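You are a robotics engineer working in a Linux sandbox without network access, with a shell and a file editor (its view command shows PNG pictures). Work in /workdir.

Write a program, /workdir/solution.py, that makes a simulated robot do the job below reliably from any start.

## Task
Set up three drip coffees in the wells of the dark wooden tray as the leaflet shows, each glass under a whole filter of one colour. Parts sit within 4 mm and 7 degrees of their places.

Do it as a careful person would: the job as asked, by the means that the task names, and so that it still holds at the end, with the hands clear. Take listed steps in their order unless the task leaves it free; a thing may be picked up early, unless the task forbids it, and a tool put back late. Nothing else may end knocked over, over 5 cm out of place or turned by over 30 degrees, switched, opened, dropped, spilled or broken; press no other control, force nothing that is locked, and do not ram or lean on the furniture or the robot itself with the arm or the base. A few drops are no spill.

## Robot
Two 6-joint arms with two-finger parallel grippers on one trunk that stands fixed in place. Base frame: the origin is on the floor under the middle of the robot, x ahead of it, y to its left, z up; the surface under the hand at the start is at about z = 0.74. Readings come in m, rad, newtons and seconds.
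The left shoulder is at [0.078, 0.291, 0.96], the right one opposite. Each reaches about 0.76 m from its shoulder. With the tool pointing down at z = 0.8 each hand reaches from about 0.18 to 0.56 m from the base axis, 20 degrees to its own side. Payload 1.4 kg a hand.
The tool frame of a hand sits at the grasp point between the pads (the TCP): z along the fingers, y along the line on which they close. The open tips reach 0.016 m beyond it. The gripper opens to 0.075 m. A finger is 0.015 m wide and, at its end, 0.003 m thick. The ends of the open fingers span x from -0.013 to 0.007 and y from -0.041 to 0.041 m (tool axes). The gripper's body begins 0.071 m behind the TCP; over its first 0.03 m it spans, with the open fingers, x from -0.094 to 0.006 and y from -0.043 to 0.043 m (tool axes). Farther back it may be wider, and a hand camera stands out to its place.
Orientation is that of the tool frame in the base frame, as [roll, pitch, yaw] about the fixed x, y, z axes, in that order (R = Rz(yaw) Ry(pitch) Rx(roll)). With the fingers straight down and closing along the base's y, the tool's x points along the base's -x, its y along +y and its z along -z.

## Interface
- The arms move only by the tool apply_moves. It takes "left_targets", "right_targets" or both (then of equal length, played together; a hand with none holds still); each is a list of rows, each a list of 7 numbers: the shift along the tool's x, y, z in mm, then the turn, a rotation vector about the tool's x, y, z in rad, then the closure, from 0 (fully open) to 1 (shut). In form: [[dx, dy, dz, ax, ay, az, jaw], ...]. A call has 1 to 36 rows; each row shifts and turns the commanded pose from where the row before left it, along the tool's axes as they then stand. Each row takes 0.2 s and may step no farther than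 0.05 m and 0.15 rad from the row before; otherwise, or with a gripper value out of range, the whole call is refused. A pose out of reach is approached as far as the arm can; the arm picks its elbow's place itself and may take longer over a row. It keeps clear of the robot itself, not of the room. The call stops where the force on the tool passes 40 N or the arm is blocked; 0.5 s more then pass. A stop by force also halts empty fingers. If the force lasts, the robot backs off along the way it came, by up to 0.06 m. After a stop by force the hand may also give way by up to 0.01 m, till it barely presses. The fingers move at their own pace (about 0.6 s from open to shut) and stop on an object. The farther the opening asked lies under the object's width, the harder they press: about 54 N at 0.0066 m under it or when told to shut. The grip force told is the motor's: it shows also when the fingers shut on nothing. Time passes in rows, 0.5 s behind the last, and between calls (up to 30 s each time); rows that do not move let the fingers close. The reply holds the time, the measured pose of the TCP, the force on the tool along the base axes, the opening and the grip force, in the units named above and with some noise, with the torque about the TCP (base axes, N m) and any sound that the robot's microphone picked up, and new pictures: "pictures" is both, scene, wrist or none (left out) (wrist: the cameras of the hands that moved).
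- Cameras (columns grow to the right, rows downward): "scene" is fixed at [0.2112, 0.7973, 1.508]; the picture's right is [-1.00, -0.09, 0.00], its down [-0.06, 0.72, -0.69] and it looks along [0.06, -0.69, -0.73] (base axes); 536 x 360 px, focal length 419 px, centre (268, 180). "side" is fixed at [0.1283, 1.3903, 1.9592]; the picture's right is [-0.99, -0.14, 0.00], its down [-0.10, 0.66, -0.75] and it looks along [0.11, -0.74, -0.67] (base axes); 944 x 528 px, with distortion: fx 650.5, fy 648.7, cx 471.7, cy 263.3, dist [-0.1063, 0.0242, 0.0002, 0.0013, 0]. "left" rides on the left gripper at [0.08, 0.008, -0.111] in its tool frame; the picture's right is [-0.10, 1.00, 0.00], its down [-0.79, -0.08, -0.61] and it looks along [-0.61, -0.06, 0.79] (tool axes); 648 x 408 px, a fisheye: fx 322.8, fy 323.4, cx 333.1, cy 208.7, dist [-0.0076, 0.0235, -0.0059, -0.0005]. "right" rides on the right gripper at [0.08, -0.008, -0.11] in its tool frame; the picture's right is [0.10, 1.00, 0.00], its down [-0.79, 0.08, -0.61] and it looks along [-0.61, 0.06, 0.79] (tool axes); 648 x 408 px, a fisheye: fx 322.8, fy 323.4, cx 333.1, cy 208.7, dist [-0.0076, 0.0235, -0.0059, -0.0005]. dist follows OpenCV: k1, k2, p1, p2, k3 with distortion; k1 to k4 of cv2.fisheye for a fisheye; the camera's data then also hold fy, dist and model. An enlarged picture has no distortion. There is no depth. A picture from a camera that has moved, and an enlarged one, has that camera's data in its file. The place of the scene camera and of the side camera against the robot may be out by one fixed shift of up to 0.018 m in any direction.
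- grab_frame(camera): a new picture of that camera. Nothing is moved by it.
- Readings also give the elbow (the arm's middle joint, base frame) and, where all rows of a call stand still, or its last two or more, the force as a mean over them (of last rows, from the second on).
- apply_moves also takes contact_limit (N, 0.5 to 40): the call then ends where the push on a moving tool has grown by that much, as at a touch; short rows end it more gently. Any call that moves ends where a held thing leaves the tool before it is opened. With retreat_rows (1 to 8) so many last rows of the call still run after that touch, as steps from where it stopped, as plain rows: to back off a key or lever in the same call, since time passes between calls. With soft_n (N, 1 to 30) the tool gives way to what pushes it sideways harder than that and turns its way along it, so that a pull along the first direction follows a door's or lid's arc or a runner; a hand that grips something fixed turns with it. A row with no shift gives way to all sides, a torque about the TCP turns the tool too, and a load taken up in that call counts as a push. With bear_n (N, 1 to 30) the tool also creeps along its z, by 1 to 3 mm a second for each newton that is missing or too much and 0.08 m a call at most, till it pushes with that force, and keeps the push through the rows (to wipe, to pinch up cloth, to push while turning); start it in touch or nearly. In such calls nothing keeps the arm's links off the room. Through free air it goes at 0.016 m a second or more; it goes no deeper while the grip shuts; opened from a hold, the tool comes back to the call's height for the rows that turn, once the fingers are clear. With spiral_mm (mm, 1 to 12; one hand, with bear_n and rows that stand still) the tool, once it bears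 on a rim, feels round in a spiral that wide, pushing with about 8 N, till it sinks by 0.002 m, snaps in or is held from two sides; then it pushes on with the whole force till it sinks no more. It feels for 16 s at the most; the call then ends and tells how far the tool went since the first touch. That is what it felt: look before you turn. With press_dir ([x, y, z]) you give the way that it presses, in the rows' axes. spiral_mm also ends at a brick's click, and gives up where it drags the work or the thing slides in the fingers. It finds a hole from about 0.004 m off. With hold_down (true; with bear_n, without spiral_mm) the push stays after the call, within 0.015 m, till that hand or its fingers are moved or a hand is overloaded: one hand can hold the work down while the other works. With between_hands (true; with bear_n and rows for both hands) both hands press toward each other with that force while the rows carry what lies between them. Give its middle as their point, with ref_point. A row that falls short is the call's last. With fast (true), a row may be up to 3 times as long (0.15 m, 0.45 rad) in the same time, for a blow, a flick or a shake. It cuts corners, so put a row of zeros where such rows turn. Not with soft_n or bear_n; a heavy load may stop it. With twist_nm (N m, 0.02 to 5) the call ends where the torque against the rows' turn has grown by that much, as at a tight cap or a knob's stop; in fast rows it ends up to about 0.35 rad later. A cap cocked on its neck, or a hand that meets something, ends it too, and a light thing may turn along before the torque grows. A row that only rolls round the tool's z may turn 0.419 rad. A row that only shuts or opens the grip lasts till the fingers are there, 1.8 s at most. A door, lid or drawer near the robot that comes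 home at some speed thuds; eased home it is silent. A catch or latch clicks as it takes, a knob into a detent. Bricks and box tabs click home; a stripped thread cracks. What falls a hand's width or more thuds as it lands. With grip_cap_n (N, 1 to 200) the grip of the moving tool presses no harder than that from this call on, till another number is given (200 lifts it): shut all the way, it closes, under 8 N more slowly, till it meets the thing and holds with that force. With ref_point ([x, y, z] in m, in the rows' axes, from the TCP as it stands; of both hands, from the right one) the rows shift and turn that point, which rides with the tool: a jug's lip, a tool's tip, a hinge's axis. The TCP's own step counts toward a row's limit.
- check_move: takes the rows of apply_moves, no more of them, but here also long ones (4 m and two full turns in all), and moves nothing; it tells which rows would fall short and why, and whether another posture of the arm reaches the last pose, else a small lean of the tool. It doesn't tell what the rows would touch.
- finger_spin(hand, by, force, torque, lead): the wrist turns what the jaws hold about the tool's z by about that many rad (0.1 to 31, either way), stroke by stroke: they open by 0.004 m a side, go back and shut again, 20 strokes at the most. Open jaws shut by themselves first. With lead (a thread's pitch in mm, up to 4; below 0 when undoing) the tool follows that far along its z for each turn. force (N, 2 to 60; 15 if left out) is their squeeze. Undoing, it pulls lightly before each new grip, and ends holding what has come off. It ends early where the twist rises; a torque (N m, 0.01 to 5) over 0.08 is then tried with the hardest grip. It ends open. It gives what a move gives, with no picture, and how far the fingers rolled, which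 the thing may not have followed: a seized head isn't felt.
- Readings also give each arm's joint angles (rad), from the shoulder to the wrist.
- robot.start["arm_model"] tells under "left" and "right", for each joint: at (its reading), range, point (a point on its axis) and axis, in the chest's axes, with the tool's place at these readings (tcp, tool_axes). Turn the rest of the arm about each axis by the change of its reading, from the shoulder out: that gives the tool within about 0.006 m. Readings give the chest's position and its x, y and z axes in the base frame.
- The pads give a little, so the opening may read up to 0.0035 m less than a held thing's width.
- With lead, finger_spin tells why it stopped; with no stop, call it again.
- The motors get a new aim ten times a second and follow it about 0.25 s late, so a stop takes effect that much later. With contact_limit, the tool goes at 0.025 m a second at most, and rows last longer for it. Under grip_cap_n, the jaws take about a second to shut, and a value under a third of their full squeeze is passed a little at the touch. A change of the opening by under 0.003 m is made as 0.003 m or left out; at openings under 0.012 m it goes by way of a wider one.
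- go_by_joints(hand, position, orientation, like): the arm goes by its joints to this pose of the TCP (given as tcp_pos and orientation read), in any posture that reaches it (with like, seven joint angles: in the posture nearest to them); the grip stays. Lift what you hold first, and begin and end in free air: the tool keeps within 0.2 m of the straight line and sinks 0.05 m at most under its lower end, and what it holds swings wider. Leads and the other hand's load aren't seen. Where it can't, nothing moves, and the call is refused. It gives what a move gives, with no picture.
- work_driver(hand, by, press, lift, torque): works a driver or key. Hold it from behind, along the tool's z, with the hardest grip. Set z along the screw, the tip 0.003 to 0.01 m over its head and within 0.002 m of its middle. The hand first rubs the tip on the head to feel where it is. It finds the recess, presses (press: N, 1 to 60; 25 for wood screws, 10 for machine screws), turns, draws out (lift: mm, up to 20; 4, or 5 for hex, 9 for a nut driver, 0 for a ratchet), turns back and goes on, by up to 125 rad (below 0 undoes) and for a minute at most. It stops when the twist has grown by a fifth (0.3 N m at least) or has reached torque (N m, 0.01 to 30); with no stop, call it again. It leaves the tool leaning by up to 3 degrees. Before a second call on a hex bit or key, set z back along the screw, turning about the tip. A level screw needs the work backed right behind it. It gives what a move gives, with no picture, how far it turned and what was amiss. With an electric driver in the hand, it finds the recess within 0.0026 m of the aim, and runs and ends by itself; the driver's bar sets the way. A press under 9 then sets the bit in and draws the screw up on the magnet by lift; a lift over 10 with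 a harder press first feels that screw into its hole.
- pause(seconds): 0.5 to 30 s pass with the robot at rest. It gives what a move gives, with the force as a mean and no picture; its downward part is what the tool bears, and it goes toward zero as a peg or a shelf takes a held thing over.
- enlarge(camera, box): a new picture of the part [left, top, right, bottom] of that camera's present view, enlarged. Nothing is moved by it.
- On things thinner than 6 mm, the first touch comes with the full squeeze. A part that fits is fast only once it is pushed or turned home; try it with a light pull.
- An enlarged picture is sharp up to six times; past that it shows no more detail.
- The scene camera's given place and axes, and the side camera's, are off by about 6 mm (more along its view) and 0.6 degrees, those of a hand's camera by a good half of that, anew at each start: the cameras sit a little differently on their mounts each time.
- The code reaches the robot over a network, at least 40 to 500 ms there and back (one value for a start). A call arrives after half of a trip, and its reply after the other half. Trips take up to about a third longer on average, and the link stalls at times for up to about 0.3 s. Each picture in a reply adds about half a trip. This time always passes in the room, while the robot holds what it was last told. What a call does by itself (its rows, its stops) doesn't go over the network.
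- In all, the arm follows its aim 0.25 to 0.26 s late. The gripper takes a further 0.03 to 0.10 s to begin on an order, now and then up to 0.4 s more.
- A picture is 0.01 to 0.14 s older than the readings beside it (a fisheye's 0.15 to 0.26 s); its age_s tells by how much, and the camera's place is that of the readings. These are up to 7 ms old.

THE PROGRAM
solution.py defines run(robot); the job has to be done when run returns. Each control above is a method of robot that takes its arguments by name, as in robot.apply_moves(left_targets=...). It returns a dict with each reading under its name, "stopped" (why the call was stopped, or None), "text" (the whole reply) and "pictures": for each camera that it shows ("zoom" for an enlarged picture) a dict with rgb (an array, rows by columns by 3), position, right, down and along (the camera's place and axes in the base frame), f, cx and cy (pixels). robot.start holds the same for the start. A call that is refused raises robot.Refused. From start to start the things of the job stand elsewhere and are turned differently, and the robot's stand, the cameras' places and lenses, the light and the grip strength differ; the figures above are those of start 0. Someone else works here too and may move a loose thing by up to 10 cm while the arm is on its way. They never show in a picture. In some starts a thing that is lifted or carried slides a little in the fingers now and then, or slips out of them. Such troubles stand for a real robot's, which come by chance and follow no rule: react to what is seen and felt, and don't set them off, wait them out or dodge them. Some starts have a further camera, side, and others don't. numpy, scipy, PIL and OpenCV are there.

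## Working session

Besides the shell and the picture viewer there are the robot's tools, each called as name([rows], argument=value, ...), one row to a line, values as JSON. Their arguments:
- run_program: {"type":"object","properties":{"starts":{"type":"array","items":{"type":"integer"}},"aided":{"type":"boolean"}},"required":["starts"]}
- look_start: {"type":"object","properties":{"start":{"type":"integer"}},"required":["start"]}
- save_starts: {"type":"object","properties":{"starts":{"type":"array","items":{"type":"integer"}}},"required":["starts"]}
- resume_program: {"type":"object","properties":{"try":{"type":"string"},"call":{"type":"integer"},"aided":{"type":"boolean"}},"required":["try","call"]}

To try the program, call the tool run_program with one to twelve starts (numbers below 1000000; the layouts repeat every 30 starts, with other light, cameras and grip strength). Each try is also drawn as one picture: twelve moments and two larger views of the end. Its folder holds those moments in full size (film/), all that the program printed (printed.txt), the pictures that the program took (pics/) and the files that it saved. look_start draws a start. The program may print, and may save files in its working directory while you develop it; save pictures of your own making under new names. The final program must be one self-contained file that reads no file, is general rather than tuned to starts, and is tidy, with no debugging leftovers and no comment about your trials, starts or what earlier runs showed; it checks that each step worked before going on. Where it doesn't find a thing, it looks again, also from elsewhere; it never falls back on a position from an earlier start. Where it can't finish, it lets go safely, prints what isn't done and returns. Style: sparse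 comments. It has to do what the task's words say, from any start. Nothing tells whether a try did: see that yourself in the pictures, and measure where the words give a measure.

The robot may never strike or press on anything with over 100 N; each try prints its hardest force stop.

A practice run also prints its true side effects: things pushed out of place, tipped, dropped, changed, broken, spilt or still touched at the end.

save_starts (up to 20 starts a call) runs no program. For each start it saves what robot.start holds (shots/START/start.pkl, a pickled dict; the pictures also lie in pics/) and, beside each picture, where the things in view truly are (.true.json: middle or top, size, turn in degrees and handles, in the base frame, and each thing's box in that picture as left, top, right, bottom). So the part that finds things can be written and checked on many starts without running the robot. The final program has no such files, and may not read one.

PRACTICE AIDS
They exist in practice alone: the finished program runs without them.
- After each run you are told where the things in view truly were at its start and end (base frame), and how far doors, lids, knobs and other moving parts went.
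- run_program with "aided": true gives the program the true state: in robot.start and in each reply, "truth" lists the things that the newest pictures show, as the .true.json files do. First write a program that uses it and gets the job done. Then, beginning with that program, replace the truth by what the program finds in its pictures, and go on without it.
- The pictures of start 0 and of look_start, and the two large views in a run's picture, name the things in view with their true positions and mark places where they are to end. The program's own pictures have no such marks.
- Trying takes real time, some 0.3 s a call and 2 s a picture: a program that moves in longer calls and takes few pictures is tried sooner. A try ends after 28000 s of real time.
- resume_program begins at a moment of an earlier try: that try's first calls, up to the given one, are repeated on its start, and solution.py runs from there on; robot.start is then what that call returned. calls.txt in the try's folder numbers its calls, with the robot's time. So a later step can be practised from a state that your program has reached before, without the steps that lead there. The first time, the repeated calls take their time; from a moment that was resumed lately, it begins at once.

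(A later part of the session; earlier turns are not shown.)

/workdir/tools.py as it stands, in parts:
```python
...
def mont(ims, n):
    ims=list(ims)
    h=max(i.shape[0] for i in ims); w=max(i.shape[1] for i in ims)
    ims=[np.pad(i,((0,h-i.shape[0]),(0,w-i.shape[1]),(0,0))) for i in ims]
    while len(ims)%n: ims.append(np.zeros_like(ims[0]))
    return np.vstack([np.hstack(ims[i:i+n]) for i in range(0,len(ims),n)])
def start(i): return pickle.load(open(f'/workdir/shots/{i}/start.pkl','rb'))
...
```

```bash
cd /workdir && ls start0/pics shots/0 shots/0/pics; ls v; cat shots/0/pics/000_scene.true.json | head -c 2500; python3 -c "
import pickle
s=pickle.load(open('shots/0/start.pkl','rb')); print(s.keys()); print(s['text'][:1500])"
```

```text
shots/0:
pics
start.pkl

shots/0/pics:
000_left.json
000_left.png
000_left.true.json
000_right.json
000_right.png
000_right.true.json
000_scene.json
000_scene.png
000_scene.true.json
000_side.json
000_side.png
000_side.true.json

start0/pics:
000_left.json
000_left.png
000_right.json
000_right.png
000_scene.json
000_scene.png
000_side.json
000_side.png
a.png
b.png
cal0.png
cal12.png
cal2.png
cal7.png
log.txt
map.png
scene0.png
scene12.png
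scene24.png
scene36.png
{"time_s": 0.0, "things": [{"name": "coffee tray", "centre": [0.412, 0.048, 0.749], "size": [0.36, 0.11, 0.018], "yaw": 95.0, "tilt": 0, "foot_top_z": [0.74, 0.758], "box": [180, 122, 237, 226]}, {"name": "coffee glass", "centre": [0.273, 0.281, 0.779], "size": [0.06, 0.062, 0.078], "yaw": 164.0, "tilt": 0, "foot_top_z": [0.74, 0.818], "box": [241, 217, 271, 260]}, {"name": "red filter plate", "centre": [0.349, 0.43, 0.772], "size": [0.082, 0.082, 0.016], "yaw": -89.0, "tilt": 0, "foot_top_z": [0.764, 0.78], "box": [186, 283, 230, 324]}, {"name": "red filter chamber", "centre": [0.484, -0.232, 0.768], "size": [0.058, 0.059, 0.056], "yaw": -47.0, "tilt": 0, "foot_top_z": [0.74, 0.796], "box": [193, 86, 213, 110]}, {"name": "red filter press", "centre": [0.203, -0.113, 0.756], "size": [0.049, 0.049, 0.033], "yaw": 118.0, "tilt": 0, "foot_top_z": [0.74, 0.773], "box": [287, 125, 304, 141]}, {"name": "red filter lid", "centre": [0.318, -0.391, 0.754], "size": [0.062, 0.062, 0.028], "yaw": 46.0, "tilt": 0, "foot_top_z": [0.74, 0.768], "box": [255, 71, 274, 83]}, {"name": "coffee glass", "centre": [0.622, 0.258, 0.779], "size": [0.06, 0.062, 0.078], "yaw": 136.0, "tilt": 0, "foot_top_z": [0.74, 0.818], "box": [80, 198, 116, 239]}, {"name": "gold filter plate", "centre": [0.469, 0.432, 0.772], "size": [0.082, 0.082, 0.016], "yaw": -89.0, "tilt": 0, "foot_top_z": [0.764, 0.78], "box": [124, 280, 168, 320]}, {"name": "gold filter chamber", "centre": [0.294, -0.162, 0.768], "size": [0.058, 0.059, 0.056], "yaw": 87.0, "tilt": 0, "foot_top_z": [0.74, 0.796], "box": [255, 101, 276, 129]}, {"name": "gold filter press", "centre": [0.235, 0.042, 0.756], "size": [0.049, 0.049, 0.033], "yaw": 26.0, "tilt": 0, "foot_top_z": [0.74, 0.773], "box": [271, 163, 291, 180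]}, {"name": "gold filter lid", "centre": [0.312, -0.272, 0.754], "size": [0.062, 0.062, 0.028], "yaw": -101.0, "tilt": 0, "foot_top_z": [0.74, 0.768], "box": [254, 92, 273, 104]}, {"name": "coffee glass", "centre": [0.501, 0.32, 0.779], "size": [0.06, 0.062, 0.078], "yaw": -112.0, "tilt": 0, "foot_top_z": [0.74, 0.818], "box": [126, 224, 161, 267]}, {"name": "blue filter plate", "centre": [0.229, 0.427, 0.772], "size": [0.082, 0.082, 0.016], "yaw": -89.0, "tilt": 0, "foot_top_z": [0.764, 0.78], "box": [250, 287, 294, 328]}, {"name": "blue filter chamber", "centre": [0.535, -0.045, 0.768], "size": [0.058, 0.059, 0.056], "yaw": 101.0, "tilt": 0, "foot_top_z": [0.74, 0.796], "box": [159, 121, 184, 151]}, {"name": "bldict_keys(['stopped', 'text', 'time_s', 'left_tcp_pos', 'left_orientation', 'left_wrist_force', 'left_moment', 'left_opening', 'left_gripper_force', 'left_joint angles', 'left_elbow', 'right_tcp_pos', 'right_orientation', 'right_wrist_force', 'right_moment', 'right_opening', 'right_gripper_force', 'right_joint angles', 'right_elbow', 'chest position', 'chest axes', 'pictures', 'arm_model'])
time_s: 0.0
left_tcp_pos: [0.295, 0.1573, 1.0217]
left_orientation: [-3.126, 0.007, 3.14]
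left_wrist_force: [0.1, 0.2, 0.2]
left_moment: [0.03, 0.02, -0.03]
left_opening: 0.0751
left_gripper_force: 0.1
left_joint angles: [0.466, 0.159, 0.0, 1.487, 1.484, 1.56, 0.466]
left_elbow: [0.1149, 0.272, 1.2211]
right_tcp_pos: [0.3179, -0.0999, 0.9605]
right_orientation: [3.124, 0.003, -3.136]
right_wrist_force: [-1.0, -0.6, 0.8]
right_moment: [0.04, -0.01, -0.06]
right_opening: 0.0751
right_gripper_force: 0.0
right_joint angles: [0.579, 0.335, 0.0, 1.508, 1.285, 1.559, 0.574]
right_elbow: [0.149, -0.2409, 1.2089]
chest position: [-0.0001, -0.0001, 0.96]
chest axes: [[1.0, 0.0, 0.0], [0.0, 1.0, 0.0], [0.0, 0.0, 1.0]]
```

View /workdir/start0/pics/000_side.png

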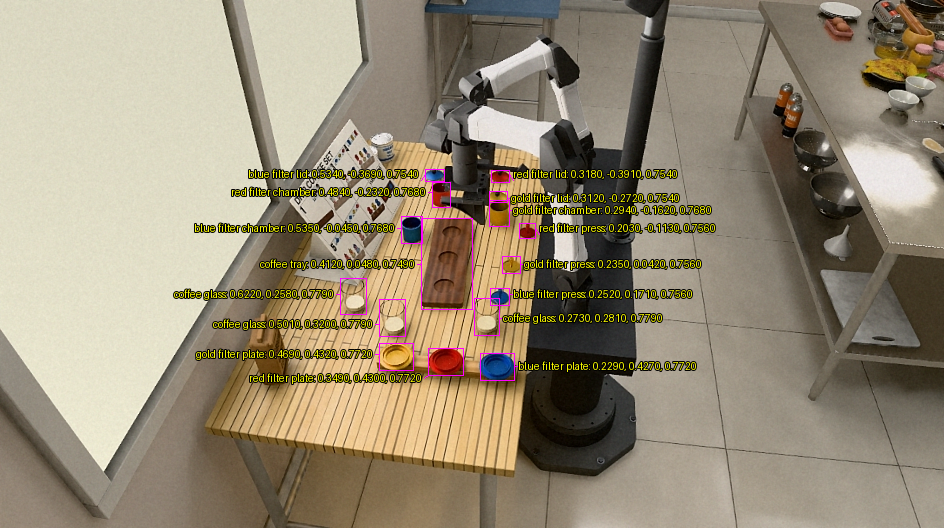

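View /workdir/v/a.png

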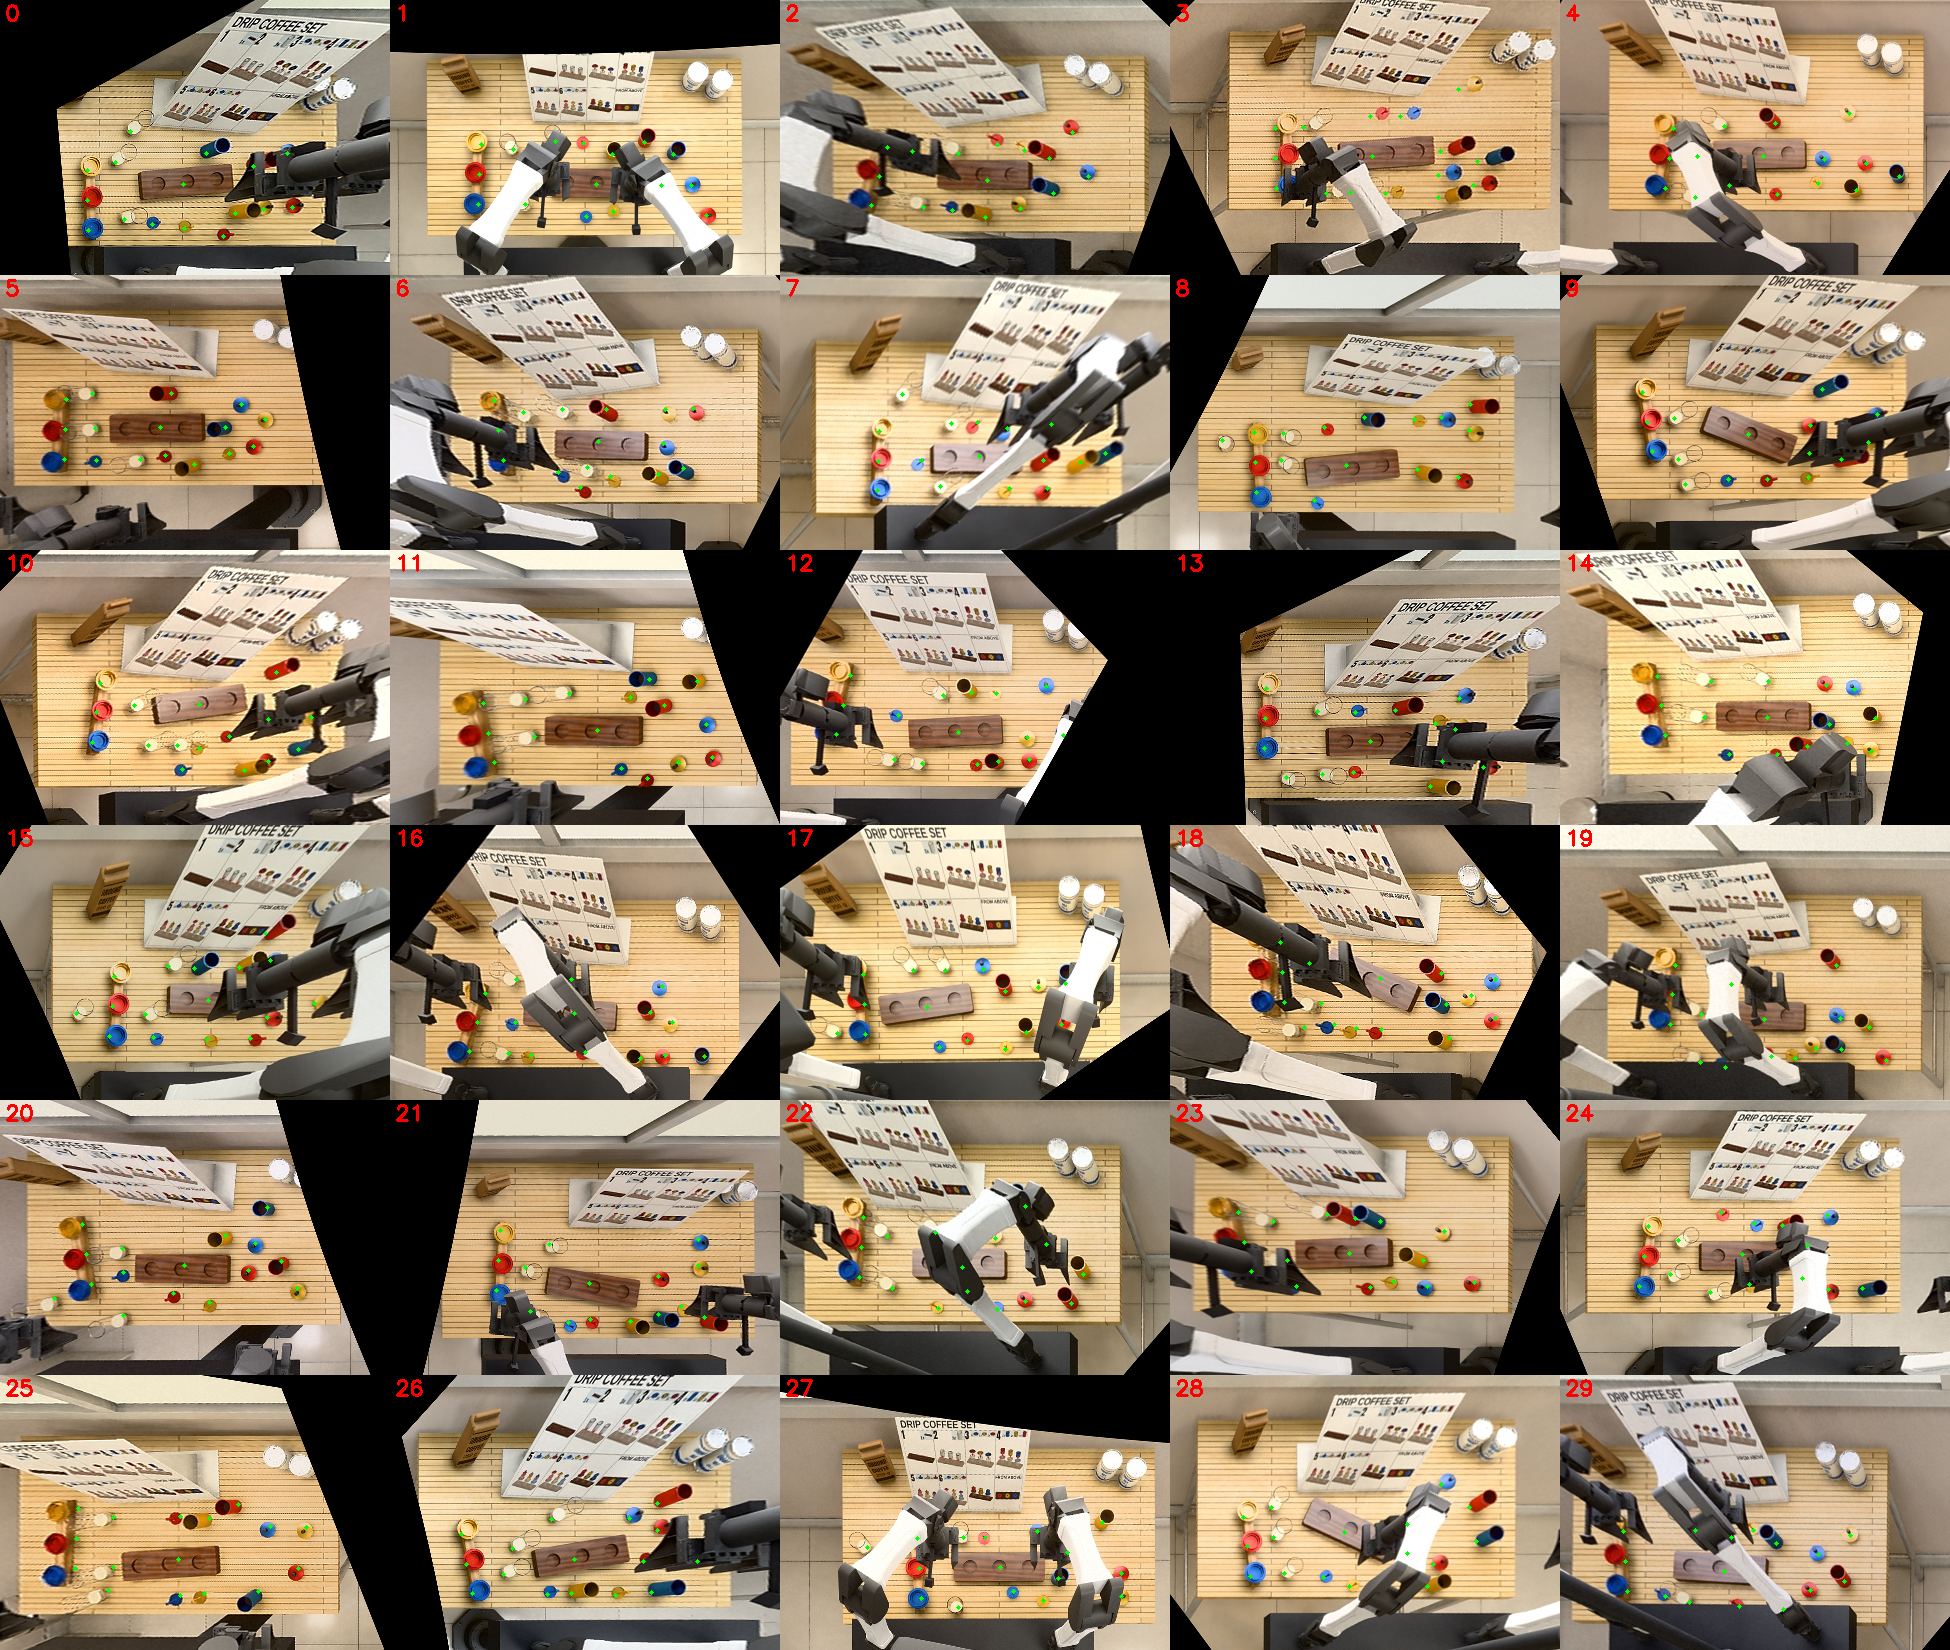

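```bash
cd /workdir && python3 -c "
from tools import *
ims=[]
for st in (0,2,7,12):
    D=pickle.load(open(f'runs/008_start{st}/cal.pkl','rb'))
    for d in D['views']:
        if d['tag'].startswith('finger') and (d['hand']=='left' or st==0):
            ims.append(d['pic']['rgb'][:,:,::-1]); print(st,d['hand'],d['op'],d['pic']['f'],d['pic']['cx'],d['pic']['cy'],d['pic']['rgb'].shape, {k:v for k,v in d['pic'].items() if k not in ('rgb','position','right','down','along')})
cv2.imwrite('v/b.png',mont(ims[:9],3))
D=pickle.load(open('runs/007_start5/obj.pkl','rb'))
print(type(D), D.keys() if isinstance(D,dict) else len(D))
"
```

```text
0 left 0.0751 551.5 324.1 424.0 (648, 648, 3) {'f': 551.5, 'cx': 324.1, 'cy': 424.0, 'age_s': 0.209}
0 left 0.0381 551.5 324.1 424.0 (648, 648, 3) {'f': 551.5, 'cx': 324.1, 'cy': 424.0, 'age_s': 0.192}
0 left 0.0111 551.5 324.1 424.0 (648, 648, 3) {'f': 551.5, 'cx': 324.1, 'cy': 424.0, 'age_s': 0.218}
0 right 0.0751 551.5 324.1 424.0 (648, 648, 3) {'f': 551.5, 'cx': 324.1, 'cy': 424.0, 'age_s': 0.213}
0 right 0.0381 551.5 324.1 424.0 (648, 648, 3) {'f': 551.5, 'cx': 324.1, 'cy': 424.0, 'age_s': 0.223}
0 right 0.0111 551.5 324.1 424.0 (648, 648, 3) {'f': 551.5, 'cx': 324.1, 'cy': 424.0, 'age_s': 0.227}
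2 left 0.0751 551.5 324.1 424.0 (648, 648, 3) {'f': 551.5, 'cx': 324.1, 'cy': 424.0, 'age_s': 0.236}
2 left 0.038 551.5 324.1 424.0 (648, 648, 3) {'f': 551.5, 'cx': 324.1, 'cy': 424.0, 'age_s': 0.239}
2 left 0.011 551.5 324.1 424.0 (648, 648, 3) {'f': 551.5, 'cx': 324.1, 'cy': 424.0, 'age_s': 0.231}
7 left 0.075 551.5 324.1 424.0 (648, 648, 3) {'f': 551.5, 'cx': 324.1, 'cy': 424.0, 'age_s': 0.248}
7 left 0.038 551.5 324.1 424.0 (648, 648, 3) {'f': 551.5, 'cx': 324.1, 'cy': 424.0, 'age_s': 0.24}
7 left 0.011 551.5 324.1 424.0 (648, 648, 3) {'f': 551.5, 'cx': 324.1, 'cy': 424.0, 'age_s': 0.254}
12 left 0.0749 551.5 324.1 424.0 (648, 648, 3) {'f': 551.5, 'cx': 324.1, 'cy': 424.0, 'age_s': 0.23}
12 left 0.038 551.5 324.1 424.0 (648, 648, 3) {'f': 551.5, 'cx': 324.1, 'cy': 424.0, 'age_s': 0.213}
12 left 0.0109 551.5 324.1 424.0 (648, 648, 3) {'f': 551.5, 'cx': 324.1, 'cy': 424.0, 'age_s': 0.225}
<class 'list'> 45
```

View /workdir/v/b.png

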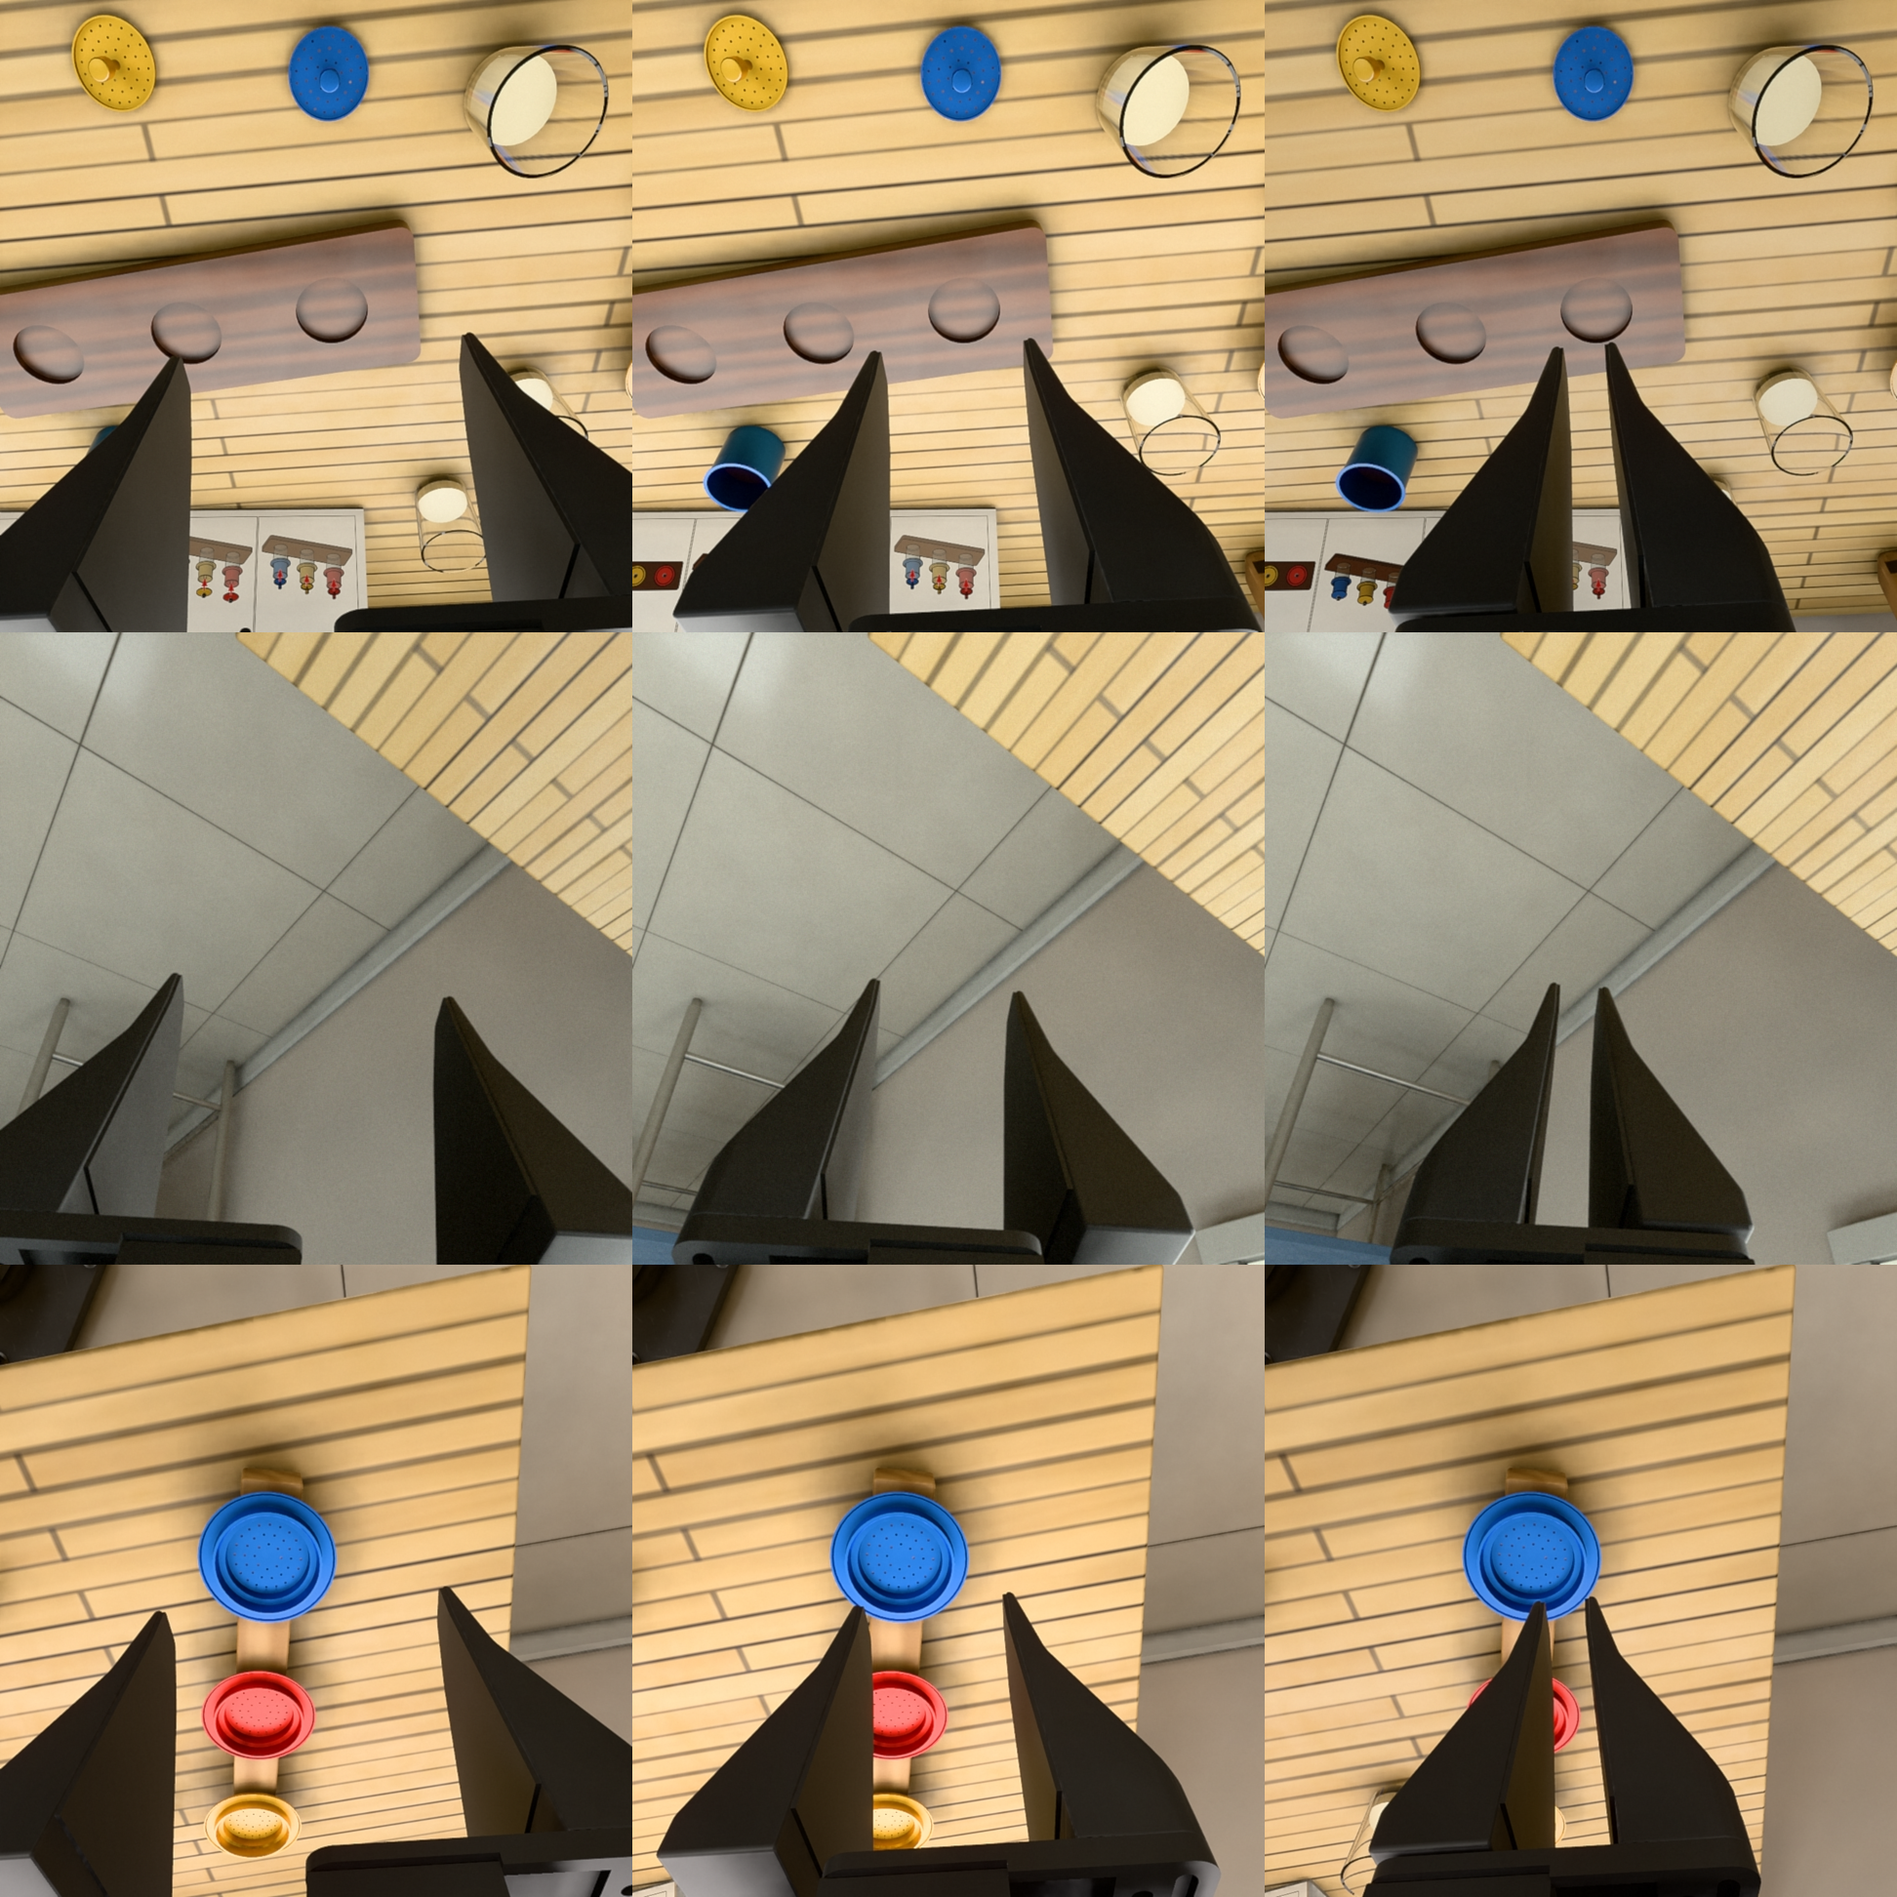

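```bash
cd /workdir && python3 -c "
from tools import *
D=pickle.load(open('runs/007_start5/obj.pkl','rb'))
ims=[]
for i,d in enumerate(D):
    print(i, type(d), [ (k if not isinstance(k,(dict,np.ndarray)) else type(k)) for k in d] if not isinstance(d,dict) else {k:(v if isinstance(v,(str,float,int)) else '') for k,v in d.items()})
" | head -50
```

```text
0 <class 'dict'> {'tag': 'press_high', 'pic': '', 'p': '', 'R': '', 'op': 0.075, 'truth': ''}
1 <class 'dict'> {'tag': 'press_near', 'pic': '', 'p': '', 'R': '', 'op': 0.075, 'truth': ''}
2 <class 'dict'> {'tag': 'press_nearz', 'pic': '', 'p': '', 'R': '', 'op': 0.075, 'truth': ''}
3 <class 'dict'> {'tag': 'press_at', 'pic': '', 'p': '', 'R': '', 'op': 0.075, 'truth': ''}
4 <class 'dict'> {'tag': 'press_atz', 'pic': '', 'p': '', 'R': '', 'op': 0.075, 'truth': ''}
5 <class 'dict'> {'tag': 'press_at', 'pic': '', 'p': '', 'R': '', 'op': 0.075, 'truth': ''}
6 <class 'dict'> {'tag': 'press_held', 'pic': '', 'p': '', 'R': '', 'op': 0.0106, 'truth': ''}
7 <class 'dict'> {'tag': 'press_heldz', 'pic': '', 'p': '', 'R': '', 'op': 0.0106, 'truth': ''}
8 <class 'dict'> {'tag': 'press_side', 'pic': '', 'p': '', 'R': '', 'op': 0.0106, 'truth': ''}
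9 <class 'dict'> {'tag': 'plate_high', 'pic': '', 'p': '', 'R': '', 'op': 0.0748, 'truth': ''}
10 <class 'dict'> {'tag': 'plate_near', 'pic': '', 'p': '', 'R': '', 'op': 0.0748, 'truth': ''}
11 <class 'dict'> {'tag': 'plate_nearz', 'pic': '', 'p': '', 'R': '', 'op': 0.0748, 'truth': ''}
12 <class 'dict'> {'tag': 'plate_at', 'pic': '', 'p': '', 'R': '', 'op': 0.0749, 'truth': ''}
13 <class 'dict'> {'tag': 'plate_atz', 'pic': '', 'p': '', 'R': '', 'op': 0.0749, 'truth': ''}
14 <class 'dict'> {'tag': 'plate_at', 'pic': '', 'p': '', 'R': '', 'op': 0.0749, 'truth': ''}
15 <class 'dict'> {'tag': 'plate_held', 'pic': '', 'p': '', 'R': '', 'op': 0.013, 'truth': ''}
16 <class 'dict'> {'tag': 'plate_heldz', 'pic': '', 'p': '', 'R': '', 'op': 0.013, 'truth': ''}
17 <class 'dict'> {'tag': 'plate_side', 'pic': '', 'p': '', 'R': '', 'op': 0.013, 'truth': ''}
18 <class 'dict'> {'tag': 'chamber_high', 'pic': '', 'p': '', 'R': '', 'op': 0.075, 'truth': ''}
19 <class 'dict'> {'tag': 'chamber_near', 'pic': '', 'p': '', 'R': '', 'op': 0.075, 'truth': ''}
20 <class 'dict'> {'tag': 'chamber_nearz', 'pic': '', 'p': '', 'R': '', 'op': 0.075, 'truth': ''}
21 <class 'dict'> {'tag': 'chamber_at', 'pic': '', 'p': '', 'R': '', 'op': 0.075, 'truth': ''}
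22 <class 'dict'> {'tag': 'chamber_atz', 'pic': '', 'p': '', 'R': '', 'op': 0.075, 'truth': ''}
23 <class 'dict'> {'tag': 'chamber_at', 'pic': '', 'p': '', 'R': '', 'op': 0.075, 'truth': ''}
24 <class 'dict'> {'tag': 'chamber_held', 'pic': '', 'p': '', 'R': '', 'op': 0.056, 'truth': ''}
25 <class 'dict'> {'tag': 'chamber_heldz', 'pic': '', 'p': '', 'R': '', 'op': 0.056, 'truth': ''}
26 <class 'dict'> {'tag': 'chamber_side', 'pic': '', 'p': '', 'R': '', 'op': 0.056, 'truth': ''}
27 <class 'dict'> {'tag': 'lid_high', 'pic': '', 'p': '', 'R': '', 'op': 0.075, 'truth': ''}
28 <class 'dict'> {'tag': 'lid_near', 'pic': '', 'p': '', 'R': '', 'op': 0.075, 'truth': ''}
29 <class 'dict'> {'tag': 'lid_nearz', 'pic': '', 'p': '', 'R': '', 'op': 0.075, 'truth': ''}
30 <class 'dict'> {'tag': 'lid_at', 'pic': '', 'p': '', 'R': '', 'op': 0.075, 'truth': ''}
31 <class 'dict'> {'tag': 'lid_atz', 'pic': '', 'p': '', 'R': '', 'op': 0.075, 'truth': ''}
32 <class 'dict'> {'tag': 'lid_at', 'pic': '', 'p': '', 'R': '', 'op': 0.075, 'truth': ''}
33 <class 'dict'> {'tag': 'lid_held', 'pic': '', 'p': '', 'R': '', 'op': 0.0139, 'truth': ''}
34 <class 'dict'> {'tag': 'lid_heldz', 'pic': '', 'p': '', 'R': '', 'op': 0.0139, 'truth': ''}
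35 <class 'dict'> {'tag': 'lid_side', 'pic': '', 'p': '', 'R': '', 'op': 0.0139, 'truth': ''}
36 <class 'dict'> {'tag': 'lid_side', 'pic': '', 'p': '', 'R': '', 'op': 0.0139, 'truth': ''}
37 <class 'dict'> {'tag': 'glass_high', 'pic': '', 'p': '', 'R': '', 'op': 0.075, 'truth': ''}
38 <class 'dict'> {'tag': 'glass_near', 'pic': '', 'p': '', 'R': '', 'op': 0.075, 'truth': ''}
39 <class 'dict'> {'tag': 'glass_nearz', 'pic': '', 'p': '', 'R': '', 'op': 0.075, 'truth': ''}
40 <class 'dict'> {'tag': 'glass_at', 'pic': '', 'p': '', 'R': '', 'op': 0.075, 'truth': ''}
41 <class 'dict'> {'tag': 'glass_atz', 'pic': '', 'p': '', 'R': '', 'op': 0.075, 'truth': ''}
42 <class 'dict'> {'tag': 'glass_at', 'pic': '', 'p': '', 'R': '', 'op': 0.075, 'truth': ''}
43 <class 'dict'> {'tag': 'glass_held', 'pic': '', 'p': '', 'R': '', 'op': 0.0587, 'truth': ''}
44 <class 'dict'> {'tag': 'glass_heldz', 'pic': '', 'p': '', 'R': '', 'op': 0.0587, 'truth': ''}
```

```bash
cd /workdir && python3 -c "
from tools import *
D=pickle.load(open('runs/007_start5/obj.pkl','rb'))
ims=[d['pic']['rgb'][:,:,::-1] for d in D if d['tag'].endswith(('nearz','heldz'))]
ims=[ims[i] for i in (0,1,2,4,5,6,7,8,9)]
cv2.imwrite('v/b.png',mont(ims,3))
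"
```

```text
(no output)
```

View /workdir/v/b.png

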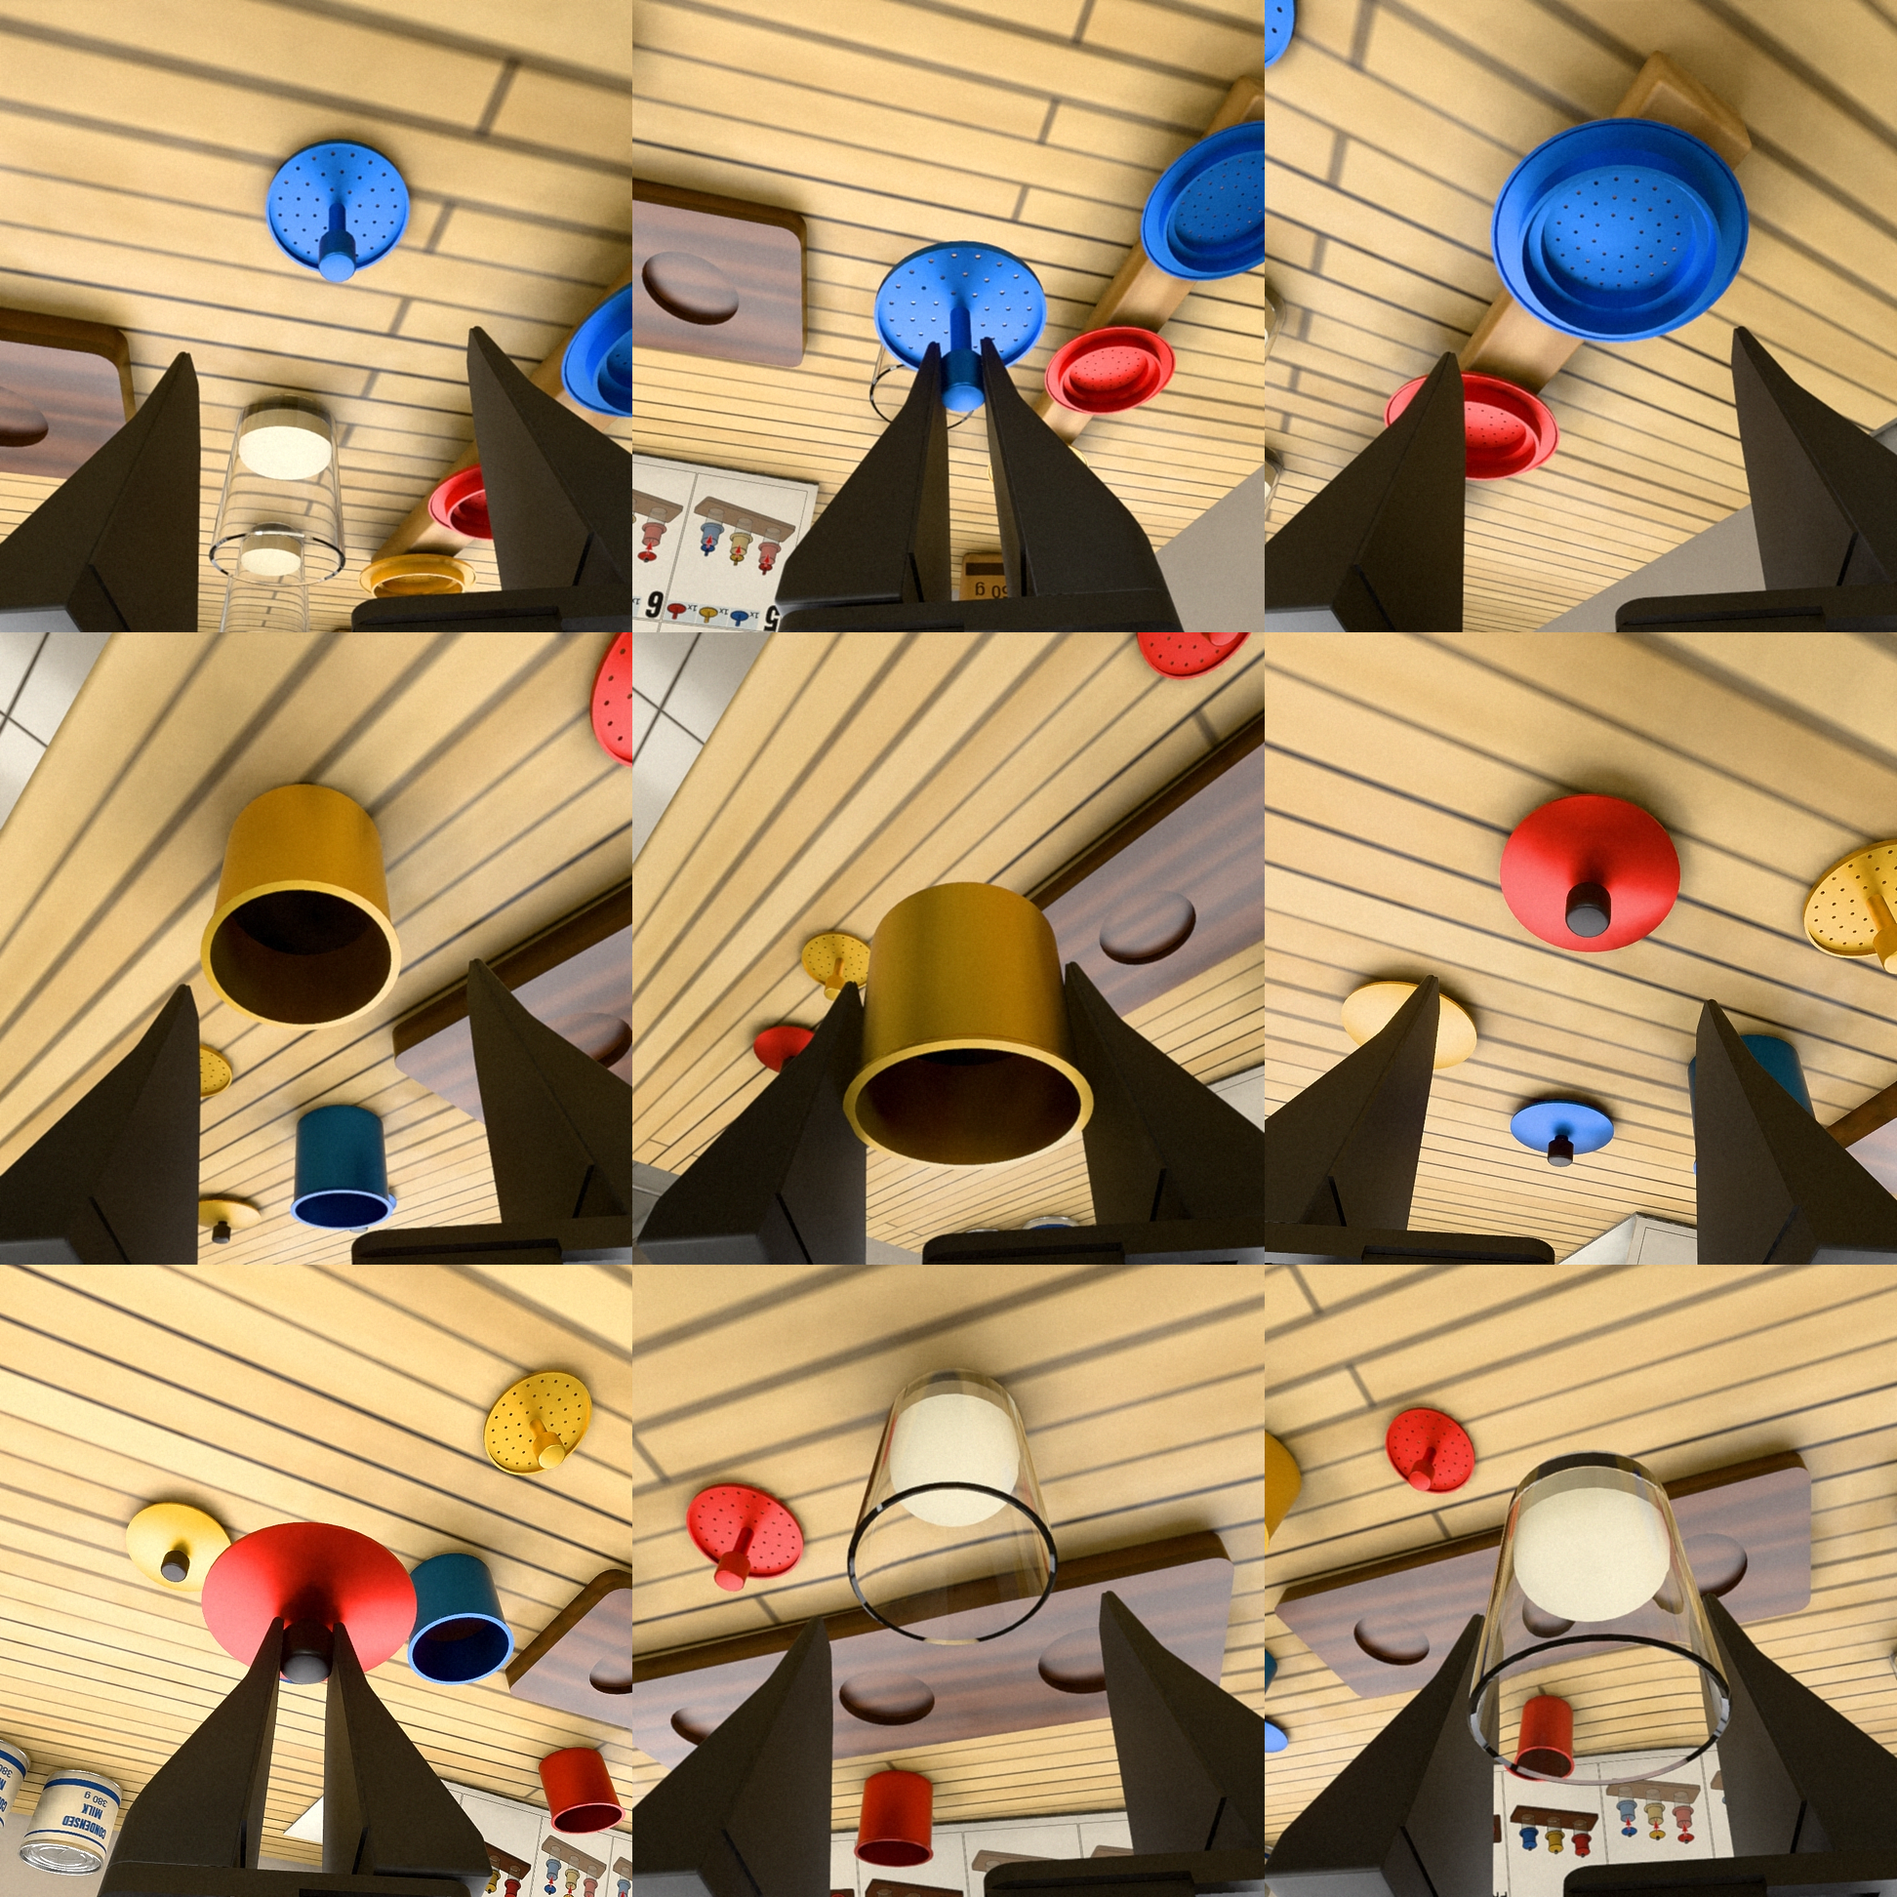

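```bash
cd /workdir && python3 -c "
from tools import *
ims=[]
for st in (3,8):
    log,raw=pickle.load(open(f'runs/010_start{st}/fine.pkl','rb'))
    qc=np.degrees([r[0] for r in raw]); q=np.degrees([r[1] for r in raw])
    dq=np.diff(q,axis=0); e=(qc-q)[1:]; dc=np.diff(qc,axis=0)
    for j in range(6):
        im=np.full((320,320,3),255,np.uint8)
        X=lambda v:int(160+np.sign(v)*np.sqrt(abs(v))*110); Y=lambda v:int(160-v*110)
        for v in (-1,-.5,0,.5,1): cv2.line(im,(0,Y(v)),(320,Y(v)),(210,210,210)); cv2.line(im,(X(v),0),(X(v),320),(210,210,210))
        for v in (-.1,.1): cv2.line(im,(X(v),0),(X(v),320),(210,210,210))
        for a,b in zip(dq[:,j],e[:,j]): cv2.circle(im,(int(np.clip(X(a),2,317)),Y(b)),2,(200,0,0),-1)
        cv2.putText(im,f'{st} j{j}',(5,15),0,.5,(0,0,0)); ims.append(im)
cv2.imwrite('v/b.png',mont(ims,6))
print(np.diff([r[2] for r in raw])[20:40])
"
```

```text
[1.3 1.5 1.3 0.8 0.9 0.9 0.9 0.8 0.9 1.  1.1 1.1 1.9 1.4 1.1 0.8 0.9 0.9
 0.9 1. ]
```

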